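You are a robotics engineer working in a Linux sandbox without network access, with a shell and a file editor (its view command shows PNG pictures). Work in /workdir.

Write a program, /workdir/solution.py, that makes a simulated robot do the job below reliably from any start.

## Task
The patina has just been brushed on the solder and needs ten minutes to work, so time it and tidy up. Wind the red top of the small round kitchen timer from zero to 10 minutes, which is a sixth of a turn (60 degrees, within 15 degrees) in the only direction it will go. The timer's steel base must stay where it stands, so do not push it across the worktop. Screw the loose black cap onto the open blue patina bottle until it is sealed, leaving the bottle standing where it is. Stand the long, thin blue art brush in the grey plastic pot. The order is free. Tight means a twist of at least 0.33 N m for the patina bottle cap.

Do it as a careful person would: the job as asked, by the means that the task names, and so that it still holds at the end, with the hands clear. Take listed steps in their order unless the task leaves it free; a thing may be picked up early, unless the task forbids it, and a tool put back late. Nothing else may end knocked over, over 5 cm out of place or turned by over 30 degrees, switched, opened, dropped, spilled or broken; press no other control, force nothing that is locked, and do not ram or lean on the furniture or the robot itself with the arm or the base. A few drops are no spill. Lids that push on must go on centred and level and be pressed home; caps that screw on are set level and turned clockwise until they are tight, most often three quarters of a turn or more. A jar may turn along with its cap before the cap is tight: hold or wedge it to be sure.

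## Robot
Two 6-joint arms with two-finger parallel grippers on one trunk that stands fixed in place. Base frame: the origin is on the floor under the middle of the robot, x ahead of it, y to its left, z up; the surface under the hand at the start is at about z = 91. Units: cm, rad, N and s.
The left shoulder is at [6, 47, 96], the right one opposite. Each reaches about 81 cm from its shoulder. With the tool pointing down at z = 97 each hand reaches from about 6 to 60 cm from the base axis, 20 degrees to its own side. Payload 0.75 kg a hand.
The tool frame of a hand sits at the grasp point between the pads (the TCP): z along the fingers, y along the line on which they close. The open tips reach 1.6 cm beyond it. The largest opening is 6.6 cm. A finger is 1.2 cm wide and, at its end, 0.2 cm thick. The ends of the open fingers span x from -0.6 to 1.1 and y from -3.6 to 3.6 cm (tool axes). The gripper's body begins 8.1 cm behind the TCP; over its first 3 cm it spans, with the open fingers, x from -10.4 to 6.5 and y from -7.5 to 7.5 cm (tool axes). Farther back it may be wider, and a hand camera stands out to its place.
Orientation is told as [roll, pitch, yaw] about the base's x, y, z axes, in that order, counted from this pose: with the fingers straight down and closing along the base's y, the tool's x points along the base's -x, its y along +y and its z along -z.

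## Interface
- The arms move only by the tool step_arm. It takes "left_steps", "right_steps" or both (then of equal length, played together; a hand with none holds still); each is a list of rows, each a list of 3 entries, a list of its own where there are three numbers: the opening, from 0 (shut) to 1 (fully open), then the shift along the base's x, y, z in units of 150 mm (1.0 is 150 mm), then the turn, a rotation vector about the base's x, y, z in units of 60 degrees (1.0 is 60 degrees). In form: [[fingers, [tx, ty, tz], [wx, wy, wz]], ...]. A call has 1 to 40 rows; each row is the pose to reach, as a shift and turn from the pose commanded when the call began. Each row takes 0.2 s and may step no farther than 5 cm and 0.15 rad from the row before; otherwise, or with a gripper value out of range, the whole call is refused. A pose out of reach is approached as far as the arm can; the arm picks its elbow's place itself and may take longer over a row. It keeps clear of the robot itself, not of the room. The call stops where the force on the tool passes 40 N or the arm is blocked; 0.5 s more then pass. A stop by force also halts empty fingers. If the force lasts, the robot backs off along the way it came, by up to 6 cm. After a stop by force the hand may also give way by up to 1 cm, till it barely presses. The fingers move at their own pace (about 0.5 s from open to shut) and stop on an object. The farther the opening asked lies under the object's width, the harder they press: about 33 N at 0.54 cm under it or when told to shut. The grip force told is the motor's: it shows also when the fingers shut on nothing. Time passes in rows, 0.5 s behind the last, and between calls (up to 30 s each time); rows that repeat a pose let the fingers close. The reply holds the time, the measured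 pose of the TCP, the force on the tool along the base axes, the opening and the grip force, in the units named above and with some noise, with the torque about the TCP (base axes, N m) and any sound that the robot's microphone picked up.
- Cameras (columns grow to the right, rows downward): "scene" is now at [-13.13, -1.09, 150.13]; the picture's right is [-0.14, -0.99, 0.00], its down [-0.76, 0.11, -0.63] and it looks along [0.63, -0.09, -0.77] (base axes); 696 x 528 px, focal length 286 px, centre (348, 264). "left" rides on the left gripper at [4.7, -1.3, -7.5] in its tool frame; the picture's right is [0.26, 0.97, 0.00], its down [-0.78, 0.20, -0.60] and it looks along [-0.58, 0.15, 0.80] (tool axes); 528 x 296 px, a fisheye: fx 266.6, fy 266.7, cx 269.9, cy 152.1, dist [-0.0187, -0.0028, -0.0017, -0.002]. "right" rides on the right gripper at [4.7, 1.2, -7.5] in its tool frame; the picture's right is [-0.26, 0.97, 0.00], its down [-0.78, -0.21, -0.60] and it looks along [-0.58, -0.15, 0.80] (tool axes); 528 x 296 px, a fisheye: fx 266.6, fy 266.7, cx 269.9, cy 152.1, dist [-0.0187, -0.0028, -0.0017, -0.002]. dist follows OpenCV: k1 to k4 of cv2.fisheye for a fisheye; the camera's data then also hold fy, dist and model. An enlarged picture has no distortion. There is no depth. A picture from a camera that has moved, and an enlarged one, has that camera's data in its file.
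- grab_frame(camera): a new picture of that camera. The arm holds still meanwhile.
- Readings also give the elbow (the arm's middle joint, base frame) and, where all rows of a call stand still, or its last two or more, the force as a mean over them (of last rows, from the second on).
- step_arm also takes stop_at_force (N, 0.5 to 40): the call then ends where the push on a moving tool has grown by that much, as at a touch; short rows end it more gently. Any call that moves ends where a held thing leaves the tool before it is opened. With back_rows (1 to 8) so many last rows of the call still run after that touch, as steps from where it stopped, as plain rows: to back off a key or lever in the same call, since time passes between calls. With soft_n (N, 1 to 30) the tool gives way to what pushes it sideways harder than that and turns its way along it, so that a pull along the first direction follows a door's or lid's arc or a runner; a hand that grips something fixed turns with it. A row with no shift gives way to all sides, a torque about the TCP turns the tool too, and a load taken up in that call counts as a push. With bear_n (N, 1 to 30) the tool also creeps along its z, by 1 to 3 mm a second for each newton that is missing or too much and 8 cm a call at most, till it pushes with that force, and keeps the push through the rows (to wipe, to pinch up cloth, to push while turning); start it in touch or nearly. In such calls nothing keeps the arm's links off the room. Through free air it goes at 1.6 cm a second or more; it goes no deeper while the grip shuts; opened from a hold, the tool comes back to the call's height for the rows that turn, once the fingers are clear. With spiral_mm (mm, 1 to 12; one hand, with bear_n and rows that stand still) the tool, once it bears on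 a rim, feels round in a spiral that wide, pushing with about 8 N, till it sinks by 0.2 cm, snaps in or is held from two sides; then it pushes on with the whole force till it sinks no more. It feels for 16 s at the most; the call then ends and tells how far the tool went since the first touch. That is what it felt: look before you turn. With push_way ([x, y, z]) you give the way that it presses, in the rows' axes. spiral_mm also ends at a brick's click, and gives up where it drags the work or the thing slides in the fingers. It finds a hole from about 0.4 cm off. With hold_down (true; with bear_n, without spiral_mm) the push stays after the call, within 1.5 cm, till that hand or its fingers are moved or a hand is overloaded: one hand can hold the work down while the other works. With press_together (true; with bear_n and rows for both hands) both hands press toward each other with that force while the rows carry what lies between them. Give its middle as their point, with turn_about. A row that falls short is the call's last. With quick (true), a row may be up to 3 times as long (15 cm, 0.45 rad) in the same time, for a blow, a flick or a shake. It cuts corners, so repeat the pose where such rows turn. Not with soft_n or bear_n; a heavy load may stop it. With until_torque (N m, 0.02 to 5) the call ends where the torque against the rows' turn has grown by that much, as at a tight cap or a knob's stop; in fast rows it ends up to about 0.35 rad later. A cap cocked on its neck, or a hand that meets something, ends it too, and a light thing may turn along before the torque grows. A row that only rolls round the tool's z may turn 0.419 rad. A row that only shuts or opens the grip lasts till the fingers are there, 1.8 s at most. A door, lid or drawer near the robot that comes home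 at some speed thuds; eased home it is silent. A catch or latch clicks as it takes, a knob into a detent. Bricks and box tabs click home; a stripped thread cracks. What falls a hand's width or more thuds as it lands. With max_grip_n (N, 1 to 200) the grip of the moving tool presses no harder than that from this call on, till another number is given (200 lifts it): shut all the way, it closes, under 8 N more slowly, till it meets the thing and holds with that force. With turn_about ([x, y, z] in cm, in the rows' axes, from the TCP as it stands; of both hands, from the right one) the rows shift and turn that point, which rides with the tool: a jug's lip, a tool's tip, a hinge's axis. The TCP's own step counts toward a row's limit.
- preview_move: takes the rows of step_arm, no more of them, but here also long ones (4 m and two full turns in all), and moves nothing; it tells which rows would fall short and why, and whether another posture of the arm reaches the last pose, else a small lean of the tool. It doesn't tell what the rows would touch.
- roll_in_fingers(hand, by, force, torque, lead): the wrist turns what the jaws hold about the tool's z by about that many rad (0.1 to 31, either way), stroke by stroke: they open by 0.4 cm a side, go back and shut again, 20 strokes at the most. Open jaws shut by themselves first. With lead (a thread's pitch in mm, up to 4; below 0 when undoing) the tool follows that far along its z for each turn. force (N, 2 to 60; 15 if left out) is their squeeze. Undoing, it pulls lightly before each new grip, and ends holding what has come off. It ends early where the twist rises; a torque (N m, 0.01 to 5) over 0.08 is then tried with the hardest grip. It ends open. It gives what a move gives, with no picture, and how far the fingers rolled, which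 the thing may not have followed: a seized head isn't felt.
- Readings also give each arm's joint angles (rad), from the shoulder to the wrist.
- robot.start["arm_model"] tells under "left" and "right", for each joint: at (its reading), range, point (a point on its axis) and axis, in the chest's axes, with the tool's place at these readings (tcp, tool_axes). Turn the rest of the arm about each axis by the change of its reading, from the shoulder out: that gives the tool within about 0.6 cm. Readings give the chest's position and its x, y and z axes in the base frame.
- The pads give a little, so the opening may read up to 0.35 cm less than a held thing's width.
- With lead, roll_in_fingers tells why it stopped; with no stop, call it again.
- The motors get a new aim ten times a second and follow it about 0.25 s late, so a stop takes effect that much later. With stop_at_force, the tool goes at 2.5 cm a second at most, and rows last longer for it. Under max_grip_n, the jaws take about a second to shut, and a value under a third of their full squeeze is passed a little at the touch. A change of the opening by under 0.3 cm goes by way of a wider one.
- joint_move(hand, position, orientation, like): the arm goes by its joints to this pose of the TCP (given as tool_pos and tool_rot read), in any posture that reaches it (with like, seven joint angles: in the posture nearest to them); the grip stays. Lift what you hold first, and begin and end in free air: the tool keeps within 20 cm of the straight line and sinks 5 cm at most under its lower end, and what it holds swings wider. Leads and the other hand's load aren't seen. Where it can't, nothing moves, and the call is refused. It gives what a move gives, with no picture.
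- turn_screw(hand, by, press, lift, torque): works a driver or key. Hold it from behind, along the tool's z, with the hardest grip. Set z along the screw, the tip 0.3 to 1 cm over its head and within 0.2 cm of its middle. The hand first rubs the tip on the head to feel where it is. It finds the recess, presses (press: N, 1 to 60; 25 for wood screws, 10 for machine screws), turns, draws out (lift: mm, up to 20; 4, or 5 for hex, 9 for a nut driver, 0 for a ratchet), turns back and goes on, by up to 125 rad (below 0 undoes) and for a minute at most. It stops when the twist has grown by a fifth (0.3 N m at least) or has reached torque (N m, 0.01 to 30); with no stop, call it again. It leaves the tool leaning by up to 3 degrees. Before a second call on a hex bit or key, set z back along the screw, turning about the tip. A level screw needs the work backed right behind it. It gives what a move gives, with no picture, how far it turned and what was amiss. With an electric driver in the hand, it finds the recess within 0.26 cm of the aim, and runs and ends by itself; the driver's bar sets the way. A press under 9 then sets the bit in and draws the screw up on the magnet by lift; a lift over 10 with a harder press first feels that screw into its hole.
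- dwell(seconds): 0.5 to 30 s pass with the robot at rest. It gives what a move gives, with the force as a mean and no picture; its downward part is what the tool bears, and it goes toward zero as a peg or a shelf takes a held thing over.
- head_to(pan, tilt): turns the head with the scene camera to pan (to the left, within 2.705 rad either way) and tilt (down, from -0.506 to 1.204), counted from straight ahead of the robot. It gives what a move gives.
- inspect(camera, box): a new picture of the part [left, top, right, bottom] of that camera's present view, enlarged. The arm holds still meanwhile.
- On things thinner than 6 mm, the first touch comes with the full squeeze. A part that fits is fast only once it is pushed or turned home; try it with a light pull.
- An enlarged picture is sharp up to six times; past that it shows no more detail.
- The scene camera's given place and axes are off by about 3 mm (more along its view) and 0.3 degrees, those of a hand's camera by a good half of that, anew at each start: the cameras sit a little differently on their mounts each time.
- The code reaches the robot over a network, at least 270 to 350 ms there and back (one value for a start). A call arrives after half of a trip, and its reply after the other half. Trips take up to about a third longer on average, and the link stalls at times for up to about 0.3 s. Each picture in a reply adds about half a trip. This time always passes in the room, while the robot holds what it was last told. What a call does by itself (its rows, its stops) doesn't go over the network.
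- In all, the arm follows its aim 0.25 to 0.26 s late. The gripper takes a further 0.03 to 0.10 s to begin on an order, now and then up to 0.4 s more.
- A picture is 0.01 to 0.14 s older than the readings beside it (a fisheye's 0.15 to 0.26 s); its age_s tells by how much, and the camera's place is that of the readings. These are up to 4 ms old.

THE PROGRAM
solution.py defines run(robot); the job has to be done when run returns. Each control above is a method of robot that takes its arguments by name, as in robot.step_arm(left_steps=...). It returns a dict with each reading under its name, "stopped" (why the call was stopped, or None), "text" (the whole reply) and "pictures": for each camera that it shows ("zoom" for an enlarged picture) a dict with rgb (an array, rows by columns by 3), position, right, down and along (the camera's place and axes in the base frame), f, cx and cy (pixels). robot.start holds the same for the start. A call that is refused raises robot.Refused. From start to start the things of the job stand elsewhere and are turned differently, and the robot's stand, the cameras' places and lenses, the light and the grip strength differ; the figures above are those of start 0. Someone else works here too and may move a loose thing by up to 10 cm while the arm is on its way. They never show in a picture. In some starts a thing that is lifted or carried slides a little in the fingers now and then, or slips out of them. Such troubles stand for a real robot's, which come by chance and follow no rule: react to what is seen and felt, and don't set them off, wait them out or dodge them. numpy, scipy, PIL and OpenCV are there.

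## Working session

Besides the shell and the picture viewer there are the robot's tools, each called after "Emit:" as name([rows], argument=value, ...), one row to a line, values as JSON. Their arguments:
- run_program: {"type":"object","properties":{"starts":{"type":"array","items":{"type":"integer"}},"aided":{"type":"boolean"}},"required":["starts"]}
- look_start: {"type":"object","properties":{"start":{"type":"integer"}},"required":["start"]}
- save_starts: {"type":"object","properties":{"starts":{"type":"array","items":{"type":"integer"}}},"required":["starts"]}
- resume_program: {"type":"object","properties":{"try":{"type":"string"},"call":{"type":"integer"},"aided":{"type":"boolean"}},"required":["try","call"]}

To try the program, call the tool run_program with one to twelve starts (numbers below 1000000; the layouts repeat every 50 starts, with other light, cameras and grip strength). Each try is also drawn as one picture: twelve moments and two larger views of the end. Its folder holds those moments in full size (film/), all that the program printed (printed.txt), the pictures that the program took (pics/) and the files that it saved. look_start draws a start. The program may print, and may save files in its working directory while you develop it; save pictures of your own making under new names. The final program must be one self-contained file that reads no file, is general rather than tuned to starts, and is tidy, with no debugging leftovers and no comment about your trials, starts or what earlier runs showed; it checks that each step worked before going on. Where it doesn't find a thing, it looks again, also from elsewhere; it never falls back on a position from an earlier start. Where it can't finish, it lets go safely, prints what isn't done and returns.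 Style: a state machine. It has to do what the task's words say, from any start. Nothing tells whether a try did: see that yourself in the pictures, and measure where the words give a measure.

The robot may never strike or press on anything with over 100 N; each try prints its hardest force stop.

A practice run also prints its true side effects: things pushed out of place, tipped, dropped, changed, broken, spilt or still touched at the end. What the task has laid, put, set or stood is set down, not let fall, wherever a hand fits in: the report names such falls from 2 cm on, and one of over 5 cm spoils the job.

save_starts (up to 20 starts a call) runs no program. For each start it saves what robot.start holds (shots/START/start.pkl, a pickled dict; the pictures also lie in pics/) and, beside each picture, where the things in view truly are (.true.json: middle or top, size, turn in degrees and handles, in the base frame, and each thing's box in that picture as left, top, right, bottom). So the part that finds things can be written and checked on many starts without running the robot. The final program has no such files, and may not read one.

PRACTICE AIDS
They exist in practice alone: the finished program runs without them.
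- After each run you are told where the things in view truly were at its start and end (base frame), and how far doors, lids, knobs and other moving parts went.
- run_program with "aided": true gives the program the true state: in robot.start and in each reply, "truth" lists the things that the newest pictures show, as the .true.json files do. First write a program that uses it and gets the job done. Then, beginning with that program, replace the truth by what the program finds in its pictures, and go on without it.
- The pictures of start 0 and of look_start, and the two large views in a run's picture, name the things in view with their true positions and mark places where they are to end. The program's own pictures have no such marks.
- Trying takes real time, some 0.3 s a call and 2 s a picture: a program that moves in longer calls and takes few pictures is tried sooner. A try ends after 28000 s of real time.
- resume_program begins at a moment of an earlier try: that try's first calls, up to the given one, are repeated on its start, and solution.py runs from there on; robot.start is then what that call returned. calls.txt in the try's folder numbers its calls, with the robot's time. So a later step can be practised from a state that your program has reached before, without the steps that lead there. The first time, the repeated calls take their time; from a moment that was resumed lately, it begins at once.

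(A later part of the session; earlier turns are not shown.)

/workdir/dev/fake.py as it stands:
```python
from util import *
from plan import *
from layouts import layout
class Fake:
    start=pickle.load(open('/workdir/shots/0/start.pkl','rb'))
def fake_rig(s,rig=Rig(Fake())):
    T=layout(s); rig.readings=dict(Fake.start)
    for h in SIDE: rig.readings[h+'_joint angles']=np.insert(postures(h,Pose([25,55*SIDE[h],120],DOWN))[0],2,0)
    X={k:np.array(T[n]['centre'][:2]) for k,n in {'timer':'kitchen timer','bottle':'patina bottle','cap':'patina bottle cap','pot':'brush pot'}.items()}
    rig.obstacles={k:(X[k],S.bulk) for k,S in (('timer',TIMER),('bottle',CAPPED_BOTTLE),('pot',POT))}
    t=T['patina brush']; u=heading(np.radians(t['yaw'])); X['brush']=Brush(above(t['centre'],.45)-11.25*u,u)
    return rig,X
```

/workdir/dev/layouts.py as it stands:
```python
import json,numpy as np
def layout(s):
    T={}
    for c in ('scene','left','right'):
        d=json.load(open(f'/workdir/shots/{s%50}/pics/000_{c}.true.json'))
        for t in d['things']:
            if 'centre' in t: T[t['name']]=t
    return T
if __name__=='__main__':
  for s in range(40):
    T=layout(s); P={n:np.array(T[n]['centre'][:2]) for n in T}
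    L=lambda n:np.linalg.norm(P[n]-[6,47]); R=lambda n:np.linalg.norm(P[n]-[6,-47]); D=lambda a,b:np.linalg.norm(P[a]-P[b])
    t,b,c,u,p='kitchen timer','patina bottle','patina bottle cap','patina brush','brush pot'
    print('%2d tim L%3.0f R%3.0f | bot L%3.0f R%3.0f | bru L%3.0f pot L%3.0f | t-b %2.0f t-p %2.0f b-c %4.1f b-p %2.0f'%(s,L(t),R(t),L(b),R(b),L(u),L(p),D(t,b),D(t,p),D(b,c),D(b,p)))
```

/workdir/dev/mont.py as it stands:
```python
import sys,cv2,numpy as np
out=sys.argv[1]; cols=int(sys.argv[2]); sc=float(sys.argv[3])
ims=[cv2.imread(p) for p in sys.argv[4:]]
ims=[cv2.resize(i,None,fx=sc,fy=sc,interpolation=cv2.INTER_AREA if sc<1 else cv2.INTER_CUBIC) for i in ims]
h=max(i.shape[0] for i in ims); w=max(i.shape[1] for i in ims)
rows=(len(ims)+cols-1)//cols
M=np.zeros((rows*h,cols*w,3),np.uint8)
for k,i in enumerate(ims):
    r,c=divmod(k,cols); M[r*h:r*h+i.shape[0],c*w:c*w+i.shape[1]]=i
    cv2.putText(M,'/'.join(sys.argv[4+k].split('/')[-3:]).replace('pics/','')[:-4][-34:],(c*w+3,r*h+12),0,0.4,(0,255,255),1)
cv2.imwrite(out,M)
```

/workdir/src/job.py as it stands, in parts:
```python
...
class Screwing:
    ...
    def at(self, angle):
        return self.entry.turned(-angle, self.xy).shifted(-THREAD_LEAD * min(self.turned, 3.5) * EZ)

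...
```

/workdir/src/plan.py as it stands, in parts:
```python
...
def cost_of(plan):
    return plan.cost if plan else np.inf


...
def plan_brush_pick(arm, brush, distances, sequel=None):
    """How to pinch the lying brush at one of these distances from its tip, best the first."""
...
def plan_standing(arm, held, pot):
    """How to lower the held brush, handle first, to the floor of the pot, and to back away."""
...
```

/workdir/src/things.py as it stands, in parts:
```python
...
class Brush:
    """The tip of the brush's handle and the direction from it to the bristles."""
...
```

Emit:
run_program(starts=[70,85,84,4,6,9,10,11,14,16], aided=true)

```text
start 70: the program ran to its end; ended at 365 s after 258 calls; force stops 0; side effects: none; picture: runs/028_start70/film.png
truly, at the start (base frame, cm): timer dial middle [47.5, -4.9, 95.8], turned to 0.0 degrees (shut 0.0, open 355.0); patina bottle middle [41.8, -26.4, 98.4], turned -53.0 degrees; patina brush middle [63.0, 28.5, 91.5], turned -2.0 degrees; brush pot top [27.1, 7.7, 91.4], turned 16.0 degrees; kitchen timer middle [47.5, -4.9, 92.7], turned -61.0 degrees; patina bottle cap middle [37.0, -35.0, 91.8], turned -90.0 degrees; brush pot middle [27.1, 7.7, 96.0], turned 16.0 degrees; grinder switch middle [50.9, 64.4, 95.7], turned to -7.0 degrees (shut -7.0, open 7.0); blue glass with a burr middle [58.5, 71.5, 100.1], turned -80.0 degrees; top tool unit drawer middle [46.2, 53.0, 78.5], slid to 0.0 (shut 0.0, open 47.5); light box middle [64.5, 44.0, 92.1], turned 0.0 degrees; heart suncatcher middle [54.3, 7.0, 91.2], turned -82.0 degrees
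truly, at the end (base frame, cm): timer dial middle [47.4, -4.9, 95.8], turned to 57.4 degrees (shut 0.0, open 355.0); patina bottle middle [41.9, -26.1, 98.4], turned -59.0 degrees; patina brush middle [28.6, 5.1, 101.3], turned -55.0 degrees; kitchen timer middle [47.4, -4.9, 92.7], turned -66.0 degrees; patina bottle cap middle [41.9, -26.1, 105.4], turned 14.0 degrees; grinder switch middle [50.9, 64.4, 95.7], turned to -7.0 degrees (shut -7.0, open 7.0); blue glass with a burr middle [58.5, 71.5, 100.1], turned -80.0 degrees
truly, parts that move: timer dial turns from 0 (shut) to 355 (open) degrees: 0 at the start, 0 to 59.8 on the way, 57.4 at the end; grinder switch turns from -7 (shut) to 7 (open) degrees: -7 at the start, -7 to -7 on the way, -7 at the end; top tool unit drawer slides from 0 (shut) to 475 (open) mm: 0 at the start, 0 to 0 on the way, 0 at the end; towel unit drawer slides from 0 (shut) to 475 (open) mm: 0 at the start, 0 to 0 on the way, 0 at the end; supply unit drawer slides from 0 (shut) to 475 (open) mm: 0 at the start, 0 to 0 on the way, 0 at the end; spray trigger turns from 0 (shut) to 20 (open) degrees: -0 at the start, -0 to -0 on the way, -0 at the end; light box power button slides from 0 (shut) to 2 (open) mm: -0 at the start, -0 to -0 on the way, -0 at the end; diamond bit turns from 0 (shut) to 360 (open) degrees: 0 at the start, 0 to 0 on the way, 0 at the end
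The cap is tight at 0.58 N m

start 85: the program ran to its end; ended at 1159 s after 764 calls; force stops 0; side effects: patina bottle/cap tipped; picture: runs/028_start85/film.png
truly, at the start (base frame, cm): timer dial middle [40.4, -7.2, 95.8], turned to 0.0 degrees (shut 0.0, open 355.0); patina bottle middle [45.1, -24.4, 98.4], turned 45.0 degrees; patina brush middle [63.0, 33.5, 91.5], turned -2.0 degrees; brush pot top [33.6, 24.8, 91.4], turned -127.0 degrees; kitchen timer middle [40.4, -7.2, 92.7], turned -38.0 degrees; brush pot middle [33.6, 24.8, 96.0], turned -127.0 degrees; patina bottle cap middle [37.0, -30.0, 91.8], turned -90.0 degrees; heart suncatcher middle [54.3, 12.0, 91.2], turned -82.0 degrees; leaf suncatcher middle [56.9, 23.4, 91.2], turned -96.0 degrees; supply unit drawer middle [46.4, 8.0, 78.8], slid to 0.0 (shut 0.0, open 47.5); towel unit drawer middle [46.4, -32.0, 78.8], slid to 0.0 (shut 0.0, open 47.5); stained paper towel middle [63.5, -30.5, 91.1], its own corners [[49.3, -19.5, 91.0], [49.9, -42.2, 91.1], [77.7, -41.5, 91.2], [77.1, -18.8, 91.1]], 100% lying open
truly, at the end (base frame, cm): timer dial middle [40.5, -7.3, 95.8], turned to 57.8 degrees (shut 0.0, open 355.0); patina bottle middle [45.4, -24.9, 98.4], turned 2.0 degrees; patina brush middle [32.8, 21.9, 101.3], turned -111.0 degrees; brush pot top [33.6, 24.8, 91.4], turned -127.0 degrees; kitchen timer middle [40.5, -7.3, 92.7], turned -42.0 degrees; patina bottle cap middle [45.0, -25.2, 106.6], turned -101.0 degrees; grinder switch middle [50.9, 69.4, 95.7], turned to -7.0 degrees (shut -7.0, open 7.0); brush pot middle [33.6, 24.8, 96.0], turned -127.0 degrees; blue glass with a burr middle [58.6, 76.5, 100.1], turned -80.0 degrees
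truly, parts that move: timer dial turns from 0 (shut) to 355 (open) degrees: 0 at the start, 0 to 59.6 on the way, 57.8 at the end; supply unit drawer slides from 0 (shut) to 475 (open) mm: 0 at the start, 0 to 0 on the way, 0 at the end; towel unit drawer slides from 0 (shut) to 475 (open) mm: 0 at the start, 0 to 0 on the way, 0 at the end; grinder switch turns from -7 (shut) to 7 (open) degrees: -7 at the start, -7 to -7 on the way, -7 at the end; spray trigger turns from 0 (shut) to 20 (open) degrees: -0 at the start, -0 to -0 on the way, -0 at the end; light box power button slides from 0 (shut) to 2 (open) mm: -0 at the start, -0 to -0 on the way, -0 at the end; top tool unit drawer slides from 0 (shut) to 475 (open) mm: 0 at the start, 0 to 0 on the way, 0 at the end; diamond bit turns from 0 (shut) to 360 (open) degrees: 0 at the start, 0 to 0 on the way, 0 at the end
SEAT_CAP: the cap does not show on the bottle
SEAT_CAP: the cap does not go over the neck
SEAT_CAP: the cap does not go over the neck
FETCH_BOTTLE: the bottle does not come up with its cap
FETCH_BOTTLE: the bottle does not come up with its cap
RETURN_BOTTLE: the bottle does not come up with its cap
RETURN_BOTTLE: the bottle does not come up with its cap
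RETURN_BOTTLE: the bottle does not come up with its cap
RETURN_BOTTLE: the bottle does not come up with its cap
RETURN_BOTTLE: the bottle does not come up with its cap
Not done: cap
Not done: bottle

start 84: the program ran to its end; ended at 448 s after 293 calls; force stops 0; side effects: none; picture: runs/028_start84/film.png
truly, at the start (base frame, cm): timer dial middle [56.7, -9.9, 95.8], turned to 0.0 degrees (shut 0.0, open 355.0); patina bottle middle [31.5, -38.6, 98.4], turned 54.0 degrees; patina brush middle [68.0, 23.5, 91.5], turned -2.0 degrees; brush pot top [38.1, 21.5, 91.4], turned 51.0 degrees; kitchen timer middle [56.7, -9.9, 92.7], turned -26.0 degrees; patina bottle cap middle [42.0, -40.0, 91.8], turned -90.0 degrees; brush pot middle [38.1, 21.5, 96.0], turned 51.0 degrees; grinder switch middle [55.9, 59.4, 95.7], turned to -7.0 degrees (shut -7.0, open 7.0); blue glass with a burr middle [63.6, 66.5, 100.1], turned -80.0 degrees; top tool unit drawer middle [51.2, 48.0, 78.5], slid to 0.0 (shut 0.0, open 47.5)
truly, at the end (base frame, cm): timer dial middle [56.5, -10.0, 95.8], turned to 66.2 degrees (shut 0.0, open 355.0); patina bottle middle [31.5, -38.6, 98.4], turned 57.0 degrees; patina brush middle [40.2, 19.4, 101.3], turned -40.0 degrees; brush pot top [38.1, 21.5, 91.4], turned 51.0 degrees; kitchen timer middle [56.5, -10.0, 92.7], turned -23.0 degrees; patina bottle cap middle [31.5, -38.6, 105.4], turned -3.0 degrees; grinder switch middle [55.9, 59.4, 95.7], turned to -7.0 degrees (shut -7.0, open 7.0); brush pot middle [38.1, 21.5, 96.0], turned 51.0 degrees
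truly, parts that move: timer dial turns from 0 (shut) to 355 (open) degrees: 0 at the start, 0 to 67.2 on the way, 66.2 at the end; grinder switch turns from -7 (shut) to 7 (open) degrees: -7 at the start, -7 to -7 on the way, -7 at the end; top tool unit drawer slides from 0 (shut) to 475 (open) mm: 0 at the start, 0 to 0 on the way, 0 at the end; towel unit drawer slides from 0 (shut) to 475 (open) mm: 0 at the start, 0 to 0 on the way, 0 at the end; supply unit drawer slides from 0 (shut) to 475 (open) mm: 0 at the start, 0 to 0 on the way, 0 at the end; diamond bit turns from 0 (shut) to 360 (open) degrees: 0 at the start, 0 to 0 on the way, 0 at the end; spray trigger turns from 0 (shut) to 20 (open) degrees: -0 at the start, -0 to -0 on the way, -0 at the end; light box power button slides from 0 (shut) to 2 (open) mm: -0 at the start, -0 to -0 on the way, -0 at the end
The cap is tight at 0.55 N m

start 4: the program ran to its end; ended at 396 s after 261 calls; force stops 0; side effects: none; picture: runs/028_start4/film.png
truly, at the start (base frame, cm): timer dial middle [28.9, 12.6, 95.8], turned to 0.0 degrees (shut 0.0, open 355.0); patina bottle middle [44.6, -23.1, 98.4], turned 127.0 degrees; patina brush middle [62.9, 40.1, 91.5], turned 177.0 degrees; brush pot top [38.4, 29.0, 91.4], turned 83.0 degrees; kitchen timer middle [28.9, 12.6, 92.7], turned 158.0 degrees; brush pot middle [38.4, 29.0, 96.0], turned 83.0 degrees; patina bottle cap middle [37.0, -25.0, 91.8], turned -90.0 degrees; heart suncatcher middle [54.3, 17.0, 91.2], turned -82.0 degrees; leaf suncatcher middle [56.9, 28.5, 91.2], turned -96.0 degrees; supply unit drawer middle [46.4, 13.0, 78.8], slid to 0.0 (shut 0.0, open 47.5)
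truly, at the end (base frame, cm): timer dial middle [29.1, 12.6, 95.8], turned to 60.6 degrees (shut 0.0, open 355.0); patina bottle middle [44.6, -23.3, 98.4], turned 127.0 degrees; patina brush middle [40.4, 26.8, 101.3], turned -54.0 degrees; brush pot top [38.4, 29.0, 91.4], turned 83.0 degrees; kitchen timer middle [29.1, 12.6, 92.7], turned 158.0 degrees; brush pot middle [38.4, 29.0, 96.0], turned 83.0 degrees; grinder switch middle [50.9, 74.4, 95.7], turned to -7.0 degrees (shut -7.0, open 7.0); patina bottle cap middle [44.6, -23.3, 105.4], turned -115.0 degrees
truly, parts that move: timer dial turns from 0 (shut) to 355 (open) degrees: 0 at the start, 0 to 62.6 on the way, 60.6 at the end; supply unit drawer slides from 0 (shut) to 475 (open) mm: 0 at the start, 0 to 0 on the way, 0 at the end; towel unit drawer slides from 0 (shut) to 475 (open) mm: 0 at the start, 0 to 0 on the way, 0 at the end; grinder switch turns from -7 (shut) to 7 (open) degrees: -7 at the start, -7 to -7 on the way, -7 at the end; spray trigger turns from 0 (shut) to 20 (open) degrees: -0 at the start, -0 to -0 on the way, -0 at the end; light box power button slides from 0 (shut) to 2 (open) mm: -0 at the start, -0 to -0 on the way, -0 at the end; top tool unit drawer slides from 0 (shut) to 475 (open) mm: 0 at the start, 0 to 0 on the way, 0 at the end
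The cap is tight at 0.66 N m

start 6: the program ran to its end; ended at 308 s after 208 calls; force stops 0; side effects: none; picture: runs/028_start6/film.png
truly, at the start (base frame, cm): timer dial middle [43.4, 17.6, 95.8], turned to 0.0 degrees (shut 0.0, open 355.0); patina bottle middle [33.9, -13.2, 98.4], turned 179.0 degrees; patina brush middle [63.0, 38.5, 91.5], turned -2.0 degrees; brush pot top [27.5, 17.0, 91.4], turned 115.0 degrees; kitchen timer middle [43.4, 17.6, 92.7], turned -39.0 degrees; brush pot middle [27.5, 17.0, 96.0], turned 115.0 degrees; patina bottle cap middle [37.0, -25.0, 91.8], turned -90.0 degrees; heart suncatcher middle [54.3, 17.0, 91.2], turned -82.0 degrees; leaf suncatcher middle [56.9, 28.5, 91.2], turned -96.0 degrees; supply unit drawer middle [46.4, 13.0, 78.8], slid to 0.0 (shut 0.0, open 47.5)
truly, at the end (base frame, cm): timer dial middle [43.3, 17.4, 95.8], turned to 58.1 degrees (shut 0.0, open 355.0); patina bottle middle [33.6, -13.1, 98.4], turned 174.0 degrees; patina brush middle [27.4, 14.0, 101.3], turned -92.0 degrees; kitchen timer middle [43.3, 17.4, 92.7], turned -40.0 degrees; grinder switch middle [50.9, 74.4, 95.7], turned to -7.0 degrees (shut -7.0, open 7.0); patina bottle cap middle [33.6, -13.1, 105.4], turned 14.0 degrees
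truly, parts that move: timer dial turns from 0 (shut) to 355 (open) degrees: 0 at the start, 0 to 65.9 on the way, 58.1 at the end; supply unit drawer slides from 0 (shut) to 475 (open) mm: 0 at the start, 0 to 0 on the way, 0 at the end; grinder switch turns from -7 (shut) to 7 (open) degrees: -7 at the start, -7 to -7 on the way, -7 at the end; towel unit drawer slides from 0 (shut) to 475 (open) mm: 0 at the start, 0 to 0 on the way, 0 at the end; spray trigger turns from 0 (shut) to 20 (open) degrees: -0 at the start, -0 to -0 on the way, -0 at the end; top tool unit drawer slides from 0 (shut) to 475 (open) mm: 0 at the start, 0 to 0 on the way, 0 at the end; light box power button slides from 0 (shut) to 2 (open) mm: -0 at the start, -0 to -0 on the way, -0 at the end
The cap is tight at 0.66 N m

start 9: the program ran to its end; ended at 301 s after 204 calls; force stops 0; side effects: none; picture: runs/028_start9/film.png
truly, at the start (base frame, cm): timer dial middle [33.0, 7.2, 95.8], turned to 0.0 degrees (shut 0.0, open 355.0); patina bottle middle [32.2, -6.6, 98.4], turned 154.0 degrees; patina brush middle [67.1, 40.1, 91.5], turned -179.0 degrees; brush pot top [39.7, 22.6, 91.4], turned -73.0 degrees; kitchen timer middle [33.0, 7.2, 92.7], turned 99.0 degrees; brush pot middle [39.7, 22.6, 96.0], turned -73.0 degrees; patina bottle cap middle [42.0, -25.0, 91.8], turned -90.0 degrees; heart suncatcher middle [59.3, 17.0, 91.2], turned -82.0 degrees
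truly, at the end (base frame, cm): timer dial middle [33.0, 7.2, 95.8], turned to 58.4 degrees (shut 0.0, open 355.0); patina bottle middle [32.1, -6.8, 98.4], turned 152.0 degrees; patina brush middle [42.4, 21.4, 101.3], turned -23.0 degrees; brush pot top [39.7, 22.6, 91.4], turned -73.0 degrees; kitchen timer middle [33.0, 7.2, 92.7], turned 99.0 degrees; brush pot middle [39.7, 22.6, 96.0], turned -73.0 degrees; grinder switch middle [55.9, 74.4, 95.7], turned to -7.0 degrees (shut -7.0, open 7.0)
truly, parts that move: timer dial turns from 0 (shut) to 355 (open) degrees: 0 at the start, 0 to 65.8 on the way, 58.4 at the end; grinder switch turns from -7 (shut) to 7 (open) degrees: -7 at the start, -7 to -7 on the way, -7 at the end; towel unit drawer slides from 0 (shut) to 475 (open) mm: 0 at the start, 0 to 0 on the way, 0 at the end; supply unit drawer slides from 0 (shut) to 475 (open) mm: 0 at the start, 0 to 0 on the way, 0 at the end; spray trigger turns from 0 (shut) to 20 (open) degrees: -0 at the start, -0 to -0 on the way, -0 at the end; top tool unit drawer slides from 0 (shut) to 475 (open) mm: 0 at the start, 0 to 0 on the way, 0 at the end; light box power button slides from 0 (shut) to 2 (open) mm: -0 at the start, -0 to -0 on the way, -0 at the end
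The cap is tight at 0.61 N m

start 10: the program ran to its end; ended at 409 s after 283 calls; force stops 0; side effects: none; picture: runs/028_start10/film.png
truly, at the start (base frame, cm): timer dial middle [46.9, -4.8, 95.8], turned to 0.0 degrees (shut 0.0, open 355.0); patina bottle middle [35.5, -14.3, 98.4], turned -66.0 degrees; patina brush middle [63.0, 38.5, 91.5], turned -2.0 degrees; brush pot top [28.4, 32.4, 91.4], turned -71.0 degrees; kitchen timer middle [46.9, -4.8, 92.7], turned -172.0 degrees; brush pot middle [28.4, 32.4, 96.0], turned -71.0 degrees; patina bottle cap middle [37.0, -25.0, 91.8], turned -90.0 degrees; heart suncatcher middle [54.3, 17.0, 91.2], turned -82.0 degrees; leaf suncatcher middle [56.9, 28.4, 91.2], turned -96.0 degrees
truly, at the end (base frame, cm): timer dial middle [46.9, -4.7, 95.8], turned to 59.5 degrees (shut 0.0, open 355.0); patina bottle middle [35.4, -14.5, 98.4], turned -74.0 degrees; patina brush middle [31.4, 32.7, 101.3], turned 6.0 degrees; brush pot top [28.4, 32.4, 91.4], turned -71.0 degrees; kitchen timer middle [46.9, -4.7, 92.7], turned -174.0 degrees; brush pot middle [28.4, 32.4, 96.0], turned -71.0 degrees; grinder switch middle [50.9, 74.4, 95.7], turned to -7.0 degrees (shut -7.0, open 7.0); patina bottle cap middle [35.4, -14.5, 105.4], turned 93.0 degrees
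truly, parts that move: timer dial turns from 0 (shut) to 355 (open) degrees: 0 at the start, 0 to 62.1 on the way, 59.5 at the end; towel unit drawer slides from 0 (shut) to 475 (open) mm: 0 at the start, 0 to 0 on the way, 0 at the end; grinder switch turns from -7 (shut) to 7 (open) degrees: -7 at the start, -7 to -7 on the way, -7 at the end; supply unit drawer slides from 0 (shut) to 475 (open) mm: 0 at the start, 0 to 0 on the way, 0 at the end; spray trigger turns from 0 (shut) to 20 (open) degrees: -0 at the start, -0 to -0 on the way, -0 at the end; top tool unit drawer slides from 0 (shut) to 475 (open) mm: 0 at the start, 0 to 0 on the way, 0 at the end; light box power button slides from 0 (shut) to 2 (open) mm: -0 at the start, -0 to -0 on the way, -0 at the end
HOLD_BOTTLE: the fingers closed to 4.7 cm, not on the bottle
HOLD_BOTTLE: the fingers closed to 4.7 cm, not on the bottle
The cap is tight at 0.59 N m

start 11: the program ran to its end; ended at 305 s after 219 calls; force stops 0; side effects: none; picture: runs/028_start11/film.png
truly, at the start (base frame, cm): timer dial middle [42.8, 7.2, 95.8], turned to 0.0 degrees (shut 0.0, open 355.0); patina bottle middle [41.0, -16.6, 98.4], turned -24.0 degrees; patina brush middle [68.0, 38.5, 91.5], turned -2.0 degrees; brush pot top [37.5, 33.0, 91.4], turned 162.0 degrees; kitchen timer middle [42.8, 7.2, 92.7], turned 105.0 degrees; brush pot middle [37.5, 33.0, 96.0], turned 162.0 degrees; patina bottle cap middle [42.0, -25.0, 91.8], turned -90.0 degrees; heart suncatcher middle [59.3, 17.0, 91.2], turned -82.0 degrees
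truly, at the end (base frame, cm): timer dial middle [42.7, 7.4, 95.8], turned to 64.1 degrees (shut 0.0, open 355.0); patina bottle middle [40.7, -16.7, 98.4], turned -36.0 degrees; patina brush middle [39.0, 35.7, 101.3], turned 60.0 degrees; brush pot top [37.6, 33.0, 91.4], turned 163.0 degrees; kitchen timer middle [42.7, 7.4, 92.7], turned 108.0 degrees; brush pot middle [37.6, 33.0, 96.0], turned 163.0 degrees; grinder switch middle [55.9, 74.4, 95.7], turned to -7.0 degrees (shut -7.0, open 7.0); patina bottle cap middle [40.7, -16.7, 105.4], turned 3.0 degrees
truly, parts that move: timer dial turns from 0 (shut) to 355 (open) degrees: 0 at the start, 0 to 65.6 on the way, 64.1 at the end; towel unit drawer slides from 0 (shut) to 475 (open) mm: 0 at the start, 0 to 0 on the way, 0 at the end; grinder switch turns from -7 (shut) to 7 (open) degrees: -7 at the start, -7 to -7 on the way, -7 at the end; supply unit drawer slides from 0 (shut) to 475 (open) mm: 0 at the start, 0 to 0 on the way, 0 at the end; spray trigger turns from 0 (shut) to 20 (open) degrees: -0 at the start, -0 to -0 on the way, -0 at the end; top tool unit drawer slides from 0 (shut) to 475 (open) mm: 0 at the start, 0 to 0 on the way, 0 at the end; light box power button slides from 0 (shut) to 2 (open) mm: -0 at the start, -0 to -0 on the way, -0 at the end
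The cap is tight at 0.53 N m

start 14: the program ran to its end; ended at 422 s after 231 calls; force stops 0; side effects: none; picture: runs/028_start14/film.png
truly, at the start (base frame, cm): timer dial middle [35.5, -7.6, 95.8], turned to 0.0 degrees (shut 0.0, open 355.0); patina bottle middle [30.1, -24.5, 98.4], turned -84.0 degrees; patina brush middle [68.0, 33.5, 91.5], turned -2.0 degrees; brush pot top [48.5, 32.3, 91.4], turned 70.0 degrees; kitchen timer middle [35.5, -7.6, 92.7], turned 100.0 degrees; patina bottle cap middle [42.0, -30.0, 91.8], turned -90.0 degrees; brush pot middle [48.5, 32.3, 96.0], turned 70.0 degrees; grinder switch middle [55.9, 69.4, 95.7], turned to -7.0 degrees (shut -7.0, open 7.0); top tool unit drawer middle [51.2, 58.0, 78.5], slid to 0.0 (shut 0.0, open 47.5)
truly, at the end (base frame, cm): timer dial middle [35.5, -7.6, 95.8], turned to 64.5 degrees (shut 0.0, open 355.0); patina bottle middle [30.1, -24.3, 98.4], turned -88.0 degrees; patina brush middle [75.7, 33.9, 91.5], turned -1.0 degrees; brush pot top [48.5, 32.3, 91.4], turned 70.0 degrees; kitchen timer middle [35.5, -7.6, 92.7], turned 100.0 degrees; patina bottle cap middle [30.1, -24.3, 105.4], turned 23.0 degrees; brush pot middle [48.5, 32.3, 96.0], turned 70.0 degrees; grinder switch middle [55.9, 69.4, 95.7], turned to -7.0 degrees (shut -7.0, open 7.0)
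truly, parts that move: timer dial turns from 0 (shut) to 355 (open) degrees: 0 at the start, 0 to 66.1 on the way, 64.5 at the end; grinder switch turns from -7 (shut) to 7 (open) degrees: -7 at the start, -7 to -7 on the way, -7 at the end; top tool unit drawer slides from 0 (shut) to 475 (open) mm: 0 at the start, 0 to 0 on the way, 0 at the end; towel unit drawer slides from 0 (shut) to 475 (open) mm: 0 at the start, 0 to 0 on the way, 0 at the end; supply unit drawer slides from 0 (shut) to 475 (open) mm: 0 at the start, 0 to 0 on the way, 0 at the end; spray trigger turns from 0 (shut) to 20 (open) degrees: -0 at the start, -0 to -0 on the way, -0 at the end; light box power button slides from 0 (shut) to 2 (open) mm: -0 at the start, -0 to -0 on the way, -0 at the end
The cap is tight at 0.59 N m
FETCH_BRUSH: the brush is not where it was
FETCH_BRUSH: there is no better place for the brush
FETCH_BRUSH: there is no better place for the brush
FETCH_BRUSH: there is no better place for the brush
FETCH_BRUSH: there is no better place for the brush
Not done: brush

start 16: the program ran to its end; ended at 316 s after 227 calls; force stops 0; side effects: none; picture: runs/028_start16/film.png
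truly, at the start (base frame, cm): timer dial middle [44.3, 4.5, 95.8], turned to 0.0 degrees (shut 0.0, open 355.0); patina bottle middle [30.2, -14.7, 98.4], turned 162.0 degrees; patina brush middle [64.0, 44.6, 91.5], turned 4.0 degrees; brush pot top [38.1, 40.9, 91.4], turned -148.0 degrees; kitchen timer middle [44.3, 4.5, 92.7], turned -59.0 degrees; brush pot middle [38.1, 40.9, 96.0], turned -148.0 degrees; patina bottle cap middle [42.0, -20.0, 91.8], turned -90.0 degrees; heart suncatcher middle [59.3, 22.0, 91.2], turned -82.0 degrees
truly, at the end (base frame, cm): timer dial middle [44.4, 4.7, 95.8], turned to 58.6 degrees (shut 0.0, open 355.0); patina bottle middle [29.8, -15.0, 98.4], turned 155.0 degrees; patina brush middle [40.7, 42.4, 101.3], turned 25.0 degrees; brush pot top [38.1, 40.9, 91.4], turned -149.0 degrees; kitchen timer middle [44.4, 4.7, 92.7], turned -62.0 degrees; brush pot middle [38.1, 40.9, 96.0], turned -149.0 degrees; patina bottle cap middle [29.8, -15.0, 105.4], turned 17.0 degrees
truly, parts that move: timer dial turns from 0 (shut) to 355 (open) degrees: 0 at the start, 0 to 60.1 on the way, 58.6 at the end; towel unit drawer slides from 0 (shut) to 475 (open) mm: 0 at the start, 0 to 0 on the way, 0 at the end; supply unit drawer slides from 0 (shut) to 475 (open) mm: 0 at the start, 0 to 0 on the way, 0 at the end; grinder switch turns from -7 (shut) to 7 (open) degrees: -7 at the start, -7 to -7 on the way, -7 at the end; top tool unit drawer slides from 0 (shut) to 475 (open) mm: 0 at the start, 0 to 0 on the way, 0 at the end; spray trigger turns from 0 (shut) to 20 (open) degrees: -0 at the start, -0 to -0 on the way, -0 at the end; light box power button slides from 0 (shut) to 2 (open) mm: -0 at the start, -0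 to -0 on the way, -0 at the end
The cap is tight at 0.63 N m
```

```bash
cd /workdir && grep -E "STATE|SETBACK|held \[|lowered|lifted|over |capped|sight|plan|screw|closed in|survey" runs/028_start85/trace.txt | head -62 | cut -c1-150
```

```text
0 0 STATE SURVEY
16 10 survey {timer:[40.35 -7.06] pot:[33.36 24.71] bottle:[44.79 -24.12] cap:[36.79 -29.72]} False ([62.7 33.36 91.45] [1 -0.02 0]) (0.10 3.30 5.40 1
16 10 STATE PICK_CAP
16 10 plan pick up the cap right 0.65 [0.52 0.01 1.84 0 1.29 -2.6] tilt 0.00 {cost:0.65}
22 27    sight cap [0.06 -0.03] 0.75
24 30    sight cap [0.03 -0] 0.69
25 34 closed in [0.07 -0.04 0.05]
28 35 held [0.44 0.08 0.66] 1.00 -0.20 0.74 2.94
29 39 STATE SEAT_CAP
31 39 held [-0.04 -0.06 1.38] 1.04 -0.20 0.98 2.94
31 39 plan set the cap on right 0.21 [0.53 0.4 0.82 -0.01 1.93 0.01] tilt 0.00 {cost:0.21 tilt:-0.00 back:2.70 onward:2.70}
38 52 held [-0.05 -0.07 1.43] 1.04 -0.20 0.96 2.93
39 52    sight bottle [0.05 0.01] 0.64
42 56 held [-0.02 -0.07 1.42] 1.04 -0.20 0.96 2.93
43 56    sight bottle [-0.01 -0.02] 0.48
44 60 over [0.07 -0.02 16.12] (rel 0 [-0.2 -0.1 16.6] b [45.1 -24.4 98.4 45 0])
47 68 lowered [-0.17 -0.01 15.09] [-3 -1.9 1.3] (rel 0 [-0.4 -0.2 15.6] b [45.1 -24.3 98.4 47 0])
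49 72 screw 0.25 0.25 twist 0.09 0.09 [-0.05 0.04 0.01] (rel 0 [-0.5 -0.1 15.5] b [45.2 -24.3 98.4 38 0])
50 74 screw 0.50 0.50 twist 0.02 0.02 [-0.06 -0 0.02] (rel 0 [-0.6 0 15.5] b [45.3 -24.4 98.4 29 0])
51 76 screw 0.75 0.75 twist 0.09 0.09 [-0.06 -0.04 0.03] (rel 0 [-0.5 0.1 15.5] b [45.3 -24.5 98.4 21 0])
52 78 screw 1.00 1.00 twist 0.07 0.07 [0.03 0.01 0.04] (rel 0 [-0.5 0.3 15.5] b [45.4 -24.6 98.4 14 0])
53 80 screw 1.25 1.25 twist 0.11 0.11 [0.03 0.03 0.05] (rel 0 [-0.6 0.6 15.5] b [45.5 -24.8 98.4 9 0])
54 82 screw 1.40 1.40 twist 0.07 0.07 [-0.02 0.04 0.06] (rel 0 [-0.6 0.7 15.5] b [45.5 -24.9 98.4 5 0])
61 96 capped? [45.22 -24.58] 0.86 0.59
61 96 SETBACK SEAT_CAP the cap does not show on the bottle
61 96 STATE LET_GO
61 96 STATE SURVEY
72 96 survey {timer:[40.35 -7.06] pot:[33.36 24.71] bottle:[45.21 -24.56] cap:[41.34 -18.24]} False ([62.7 33.36 91.45] [1 -0.02 0]) (4.20 5.00 5.00 1
72 96 STATE PICK_CAP
72 96 plan pick up the cap right 2.30 [0.81 0.2 1.62 -0.27 1.15 1.02] tilt 0.30 {cost:2.30}
78 113    sight cap [0.03 0.01] 1.00
80 116    sight cap [-0.01 -0.01] 0.98
81 120 closed in [-0.01 -0.03 -0.05]
84 121 held [0.18 -0.02 1.13] 1.00 17.19 1.00 2.94
85 125 STATE SEAT_CAP
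87 125 held [0.16 -0.02 1.16] 1.00 17.19 1.00 2.94
87 125 plan set the cap on right 1.20 [0.51 0.08 1.32 -0.01 1.44 0.01] tilt 0.30 {cost:1.20 tilt:0.30 back:2.30 onward:2.30}
94 136 held [0.23 -0.02 1.15] 1.00 17.19 1.00 2.94
95 136    sight bottle [0.02 -0] 0.65
98 140 held [0.2 -0.03 1.13] 1.00 17.19 1.00 2.94
99 140    sight bottle [0.02 -0.01] 0.57
102 148 over [0.01 0.02 16.12] (rel 0 [-0.2 -0.1 16.2] b [45.5 -24.8 98.4 5 0])
105 155 lowered [-0.11 0.02 15.51] [-9.1 -3.9 -1.5] (rel 0 [-0.3 0 15.6] b [45.5 -24.9 98.4 5 0])
108 159 lifted 0.15 (rel 0 [-0.2 0.1 16.7] b [45.5 -24.9 98.4 5 0])
110 159 held [0.31 -0.01 1.11] 1.00 17.19 1.00 2.96
111 159    sight bottle [-0.01 0] 0.53
112 164 over [-0.03 -0.02 16.13] (rel 0 [-0.2 0 16.2] b [45.5 -24.9 98.4 5 0])
115 171 lowered [-0.1 -0.01 15.49] [4.6 1.5 11.1] (rel 0 [-0.2 0 15.6] b [45.5 -24.9 98.4 5 0])
118 176 lifted 0.15 (rel 0 [-0.2 0 16.8] b [45.5 -24.9 98.4 5 0])
120 176 held [0.33 -0.01 1.05] 0.99 17.19 1.00 2.96
121 176    sight bottle [-0.01 -0] 0.54
124 184 over [0.03 0.03 16.12] (rel 0 [-0.1 0 16.2] b [45.5 -24.9 98.4 5 0])
127 191 lowered [-0.05 0.01 15.54] [5.1 3 11.7] (rel 0 [-0.1 0 15.6] b [45.5 -24.9 98.4 5 0])
130 195 lifted 0.18 (rel 0 [0 0.1 16.7] b [45.5 -24.9 98.4 5 0])
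132 195 held [0.34 -0 1.02] 0.99 17.19 1.00 2.96
133 195    sight bottle [0.01 0] 0.55
134 200 over [-0.08 -0.02 16.14] (rel 0 [-0.1 0 16.2] b [45.5 -24.9 98.4 5 0])
137 207 lowered [-0.15 -0.07 15.57] [3.5 1 10.5] (rel 0 [-0.2 0 15.6] b [45.5 -24.9 98.4 5 0])
140 212 lifted 0.16 (rel 0 [-0.1 0 16.7] b [45.5 -24.9 98.4 5 0])
142 212 held [0.34 -0 1.05] 0.99 17.19 1.00 2.96
143 212    sight bottle [0.01 0.01] 0.55
145 218 over [0.1 0.07 16.11] (rel 0 [0 0.1 16.2] b [45.5 -24.9 98.4 5 0])
```

```bash
cd /workdir && for r in runs/028*; do echo $r $(grep -E "lowered" $r/trace.txt | head -19 | sed -E 's/.*lowered \[[^ ]+ [^ ]+ ([^ ]+)\].*rel [0-9]+ \[([^]]*)\].*/\1(\2)/' | tr '\n' ' '); done; grep -E "squeeze bottle" runs/028_start10/trace.txt; grep -E "touch" runs/028*/trace.txt | cut -c5-100; grep MOVED runs/028*/trace.txt | cut -c1-160 | head
```

```text
runs/028_start10 14.68(-0.1 0 14.7)
runs/028_start11 14.53(0 0 14.6)
runs/028_start14 14.83(0 -0.1 14.7)
runs/028_start16 14.72(0 0 14.7)
runs/028_start4 14.53(0 0 14.6)
runs/028_start6 14.56(0.1 0.1 14.7)
runs/028_start70 14.8(0 -0.1 14.7)
runs/028_start84 14.82(0 0 14.6)
runs/028_start85 15.09(-0.4 -0.2 15.6) 15.51(-0.3 0 15.6) 15.49(-0.2 0 15.6) 15.54(-0.1 0 15.6) 15.57(-0.2 0 15.6) 15.55(0.1 0.1 15.6) 15.53(-0.2 0 15.6) 15.56(-0.1 -0.2 15.6) 15.55(-0.4 -0.1 15.6) 15.56(0.1 0.2 15.6) 15.53(0 0 15.7) 15.52(0 0.1 15.6) 15.56(0 0 15.7) 15.49(0.1 -0.2 15.6) 15.56(-0.1 -0.1 15.6) 15.55(0 -0.2 15.6) 15.54(0.1 0 15.6) 15.52(0.1 -0.2 15.6) 15.57(-0.2 0.1 15.6)
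runs/028_start9 14.55(0 0 14.7)
75 113 squeeze bottle 4.76 8.40
76 114 squeeze bottle 4.70 32.00
102 149 squeeze bottle 4.74 4.00
103 150 squeeze bottle 4.68 32.10
131 190 squeeze bottle 4.74 9.20
132 191 squeeze bottle 4.72 32.00
/028_start10/trace.txt:202 301 touch [0.01 0.1 0.14] [-12.4 2.6 -2.3]
/028_start11/trace.txt:153 222 touch [-0.08 0.03 -0.14] [-21.2 3.3 -4.8]
/028_start16/trace.txt:155 222 touch [0.01 0.1 0.17] [-7.4 1 0]
/028_start4/trace.txt:196 309 touch [-0.17 -0.31 0.16] [1.6 -2.6 3.7]
/028_start6/trace.txt:175 264 touch [0 0.01 -0.19] [-1.2 -0.2 1.5]
/028_start70/trace.txt:193 280 touch [-0.14 0.04 -0.05] [-3.4 1.3 0.2]
/028_start84/trace.txt:195 316 touch [0.03 -0.07 0.16] [12.9 -5.8 5.7]
/028_start84/trace.txt:225 362 touch [-0.13 -0.31 0.14] [5.4 -3.4 6.9]
/028_start85/trace.txt:699 1068 touch [0.07 0.02 -0.06] [5.3 -1.6 5]
/028_start9/trace.txt:173 261 touch [-0.03 -0.02 -0.13] [14.7 -3.3 5.6]
runs/028_start11/trace.txt:174 257 MOVED patina brush [40.3 34.1 101.4] [39 35.7 101.3] 31.00 60.00 102
runs/028_start14/trace.txt:144 222 MOVED patina brush [68 33.5 91.5] [75.7 33.9 91.5] -2.00 -1.00 0
runs/028_start85/trace.txt:56 85 MOVED patina bottle cap [44.8 -24.2 106.6] [41.6 -18.4 91.8] 59.00 57.00 180
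```

```bash
cd /workdir && ls runs/028_start85/pics | grep png | head -62 | tr '\n' ' ' | sed 's/.png//g'
```

```text
000_left 000_right 000_scene 007_scene 008_zoom 009_zoom 010_zoom 011_zoom 012_zoom 013_zoom 014_zoom 016_zoom 017_zoom 018_zoom 022_right 023_scene 025_right 028_right 032_right 033_zoom 035_right 036_zoom 040_right 041_scene 043_right 044_zoom 045_zoom 048_right 049_zoom 050_zoom 055_right 074_zoom 075_scene 076_zoom 077_zoom 078_zoom 079_zoom 080_zoom 081_zoom 082_zoom 083_zoom 085_zoom 086_zoom 090_right 091_scene 093_right 096_right 099_right 100_zoom 103_right 104_zoom 108_right 109_scene 111_right 112_zoom 113_zoom 116_right 117_zoom 118_zoom 125_right 126_right 129_right 
```

```bash
cd /workdir && R=runs/028_start85/pics; python3 dev/mont.py pics/m1.png 3 0.7 $R/033_zoom.png $R/036_zoom.png $R/100_zoom.png $R/017_zoom.png $R/085_zoom.png $R/093_right.png
```

```text
(no output)
```

View /workdir/pics/m1.png

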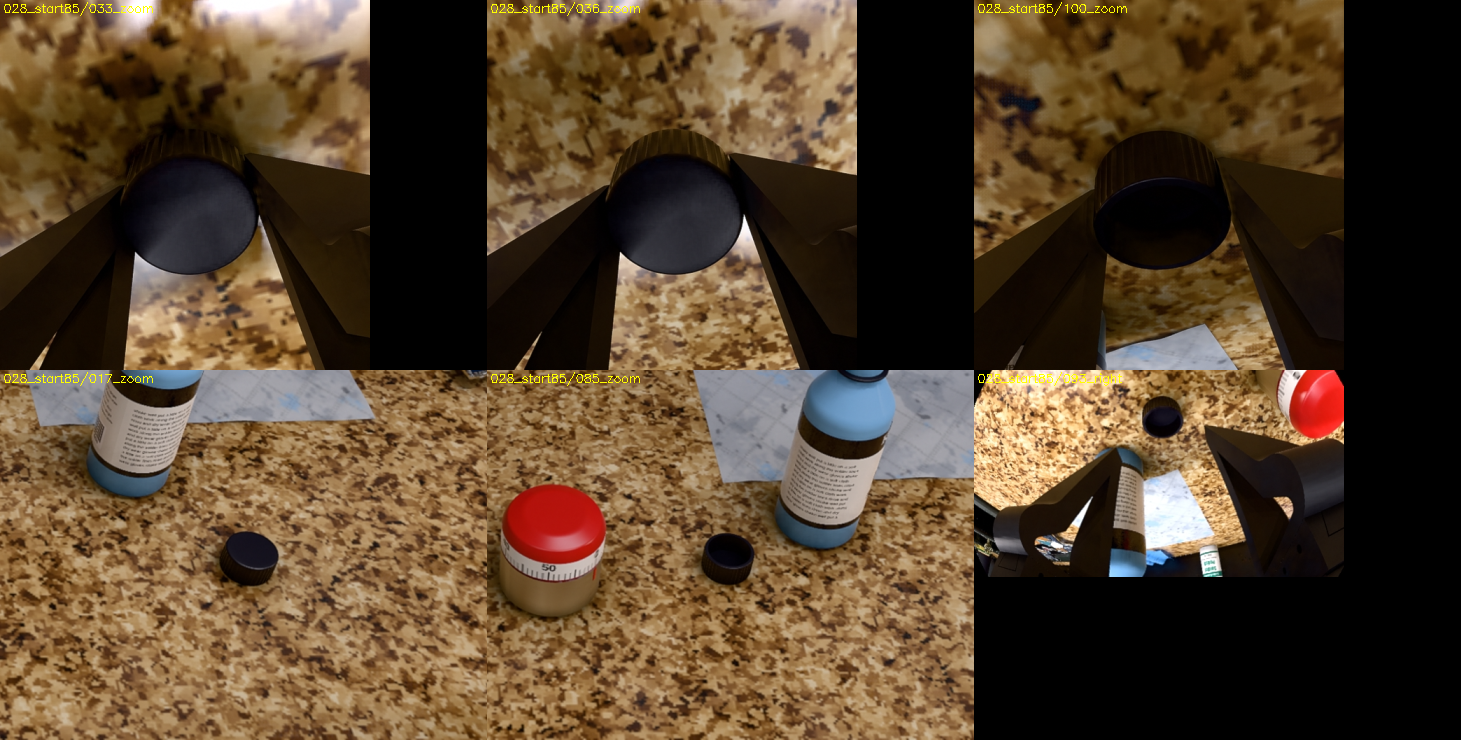

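```bash
cd /workdir && grep -E "plan |survey" runs/028_start14/trace.txt | sed -n 6,12p | cut -c1-210; cat > dev/t_fetch.py <<'E'
from fake import *
s=int(sys.argv[1]); rig,X=fake_rig(s); arm=rig.arms['left']; b=X['brush']; pot=X['pot']
print(b.at(11.25),b.axis,pot)
for dy in (-8,0,8):
  out=[]
  for dx in (8,4,0,-3,-6,-9,-12):
    bb=Brush(b.tip+(dx,dy,0),b.axis); t=time.time()
    p=plan_brush_pick(arm,bb,(13.5,14.5),lambda plan: cost_of(plan_standing(arm,plan.held,pot))); q=plan_brush_pick(arm,bb,(13.5,14.5))
    out.append('%d:%.1f/%.1f(%.1fs)'%(dx,cost_of(p),cost_of(q),time.time()-t))
  print(dy,*out)
E
python3 dev/t_fetch.py 14; python3 dev/t_fetch.py 34;  python3 dev/t_fetch.py 9
```

```text
139 197 survey {timer:[35.83 -7.95] pot:[48.73 32.03] bottle:[30.12 -24.73]} True ([68.96 33.22 91.45] [1 -0.02 0]) (1.00 1.40 2.30 9.60 14.20)
139 197 plan reach the brush left 1.03 [0.23 0.66 0.96 -0.07 1.06 0.25] tilt 0.50 {cost:1.03 distance:12.00}
157 227 survey {timer:[35.83 -7.96] pot:[48.74 32.03] bottle:[30.12 -24.73]} True ([75.76 33.6 91.45] [1 -0.01 0]) (1.10 2.30 5.20 16.60)
157 227 plan reach the brush left 2.08 [0.22 0.69 1.06 -0.21 0.65 0.37] tilt 0.80 {cost:2.08 distance:12.00}
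167 227 survey {timer:[35.83 -7.96] pot:[48.74 32.03] bottle:[30.12 -24.73]} True ([75.75 33.61 91.45] [1 -0.01 0]) (1.00 1.90 2.40 5.20 16.60)
167 227 plan reach the brush left 2.08 [0.22 0.69 1.06 -0.21 0.65 0.37] tilt 0.80 {cost:2.08 distance:12.00}
177 227 survey {timer:[35.83 -7.96] pot:[48.74 32.03] bottle:[30.12 -24.73]} True ([75.75 33.61 91.45] [1 -0.01 0]) (1.10 2.20 2.20 5.20 16.60)
[ 68.00  33.50  91.45] [ 1.00 -0.03  0.00] [ 48.50  32.30]
-8 8:inf/inf(0.0s) 4:inf/2.2(1.7s) 0:5.1/1.4(4.1s) -3:2.8/1.0(2.4s) -6:1.5/0.8(1.9s) -9:1.0/0.6(0.8s) -12:0.9/0.7(0.4s)
0 8:inf/4.5(0.2s) 4:inf/1.5(3.6s) 0:2.9/1.1(2.1s) -3:1.5/0.8(1.6s) -6:1.0/0.6(0.4s) -9:1.1/0.9(0.2s) -12:2.3/2.2(0.2s)
8 8:inf/2.3(1.1s) 4:inf/1.4(5.2s) 0:2.2/1.0(2.2s) -3:1.2/0.8(1.1s) -6:0.7/0.5(0.3s) -9:0.3/0.2(0.1s) -12:0.1/0.0(0.1s)
[ 68.00  23.50  91.45] [ 1.00 -0.03  0.00] [ 38.10  21.50]
-8 8:inf/inf(0.0s) 4:inf/inf(0.0s) 0:inf/3.4(0.9s) -3:inf/1.8(3.3s) -6:4.3/1.2(5.8s) -9:2.4/1.0(3.2s) -12:1.5/0.8(2.8s)
0 8:inf/inf(0.0s) 4:inf/3.1(0.7s) 0:5.8/1.4(4.6s) -3:3.1/1.1(3.0s) -6:1.6/0.8(3.5s) -9:1.0/0.6(1.5s) -12:0.6/0.4(0.4s)
8 8:inf/5.1(0.1s) 4:inf/1.7(3.2s) 0:3.2/1.2(3.0s) -3:1.6/0.9(2.8s) -6:1.0/0.6(1.0s) -9:0.6/0.4(0.4s) -12:0.3/0.2(0.2s)
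[ 67.10  40.10  91.45] [-1.00 -0.02  0.00] [ 39.70  22.60]
-8 8:1.4/1.4(0.2s) 4:1.0/1.0(0.2s) 0:0.7/0.6(0.2s) -3:0.4/0.4(0.2s) -6:0.2/0.2(0.2s) -9:0.1/0.0(0.1s) -12:0.1/0.0(0.1s)
0 8:1.2/1.2(0.3s) 4:0.9/0.8(0.1s) 0:0.6/0.6(0.2s) -3:0.4/0.4(0.2s) -6:0.2/0.1(0.1s) -9:0.1/0.0(0.1s) -12:0.1/0.0(0.1s)
8 8:1.2/1.2(0.1s) 4:0.8/0.8(0.1s) 0:0.6/0.6(0.1s) -3:0.4/0.3(0.1s) -6:0.1/0.0(0.1s) -9:0.1/0.0(0.1s) -12:0.1/0.0(0.1s)
```

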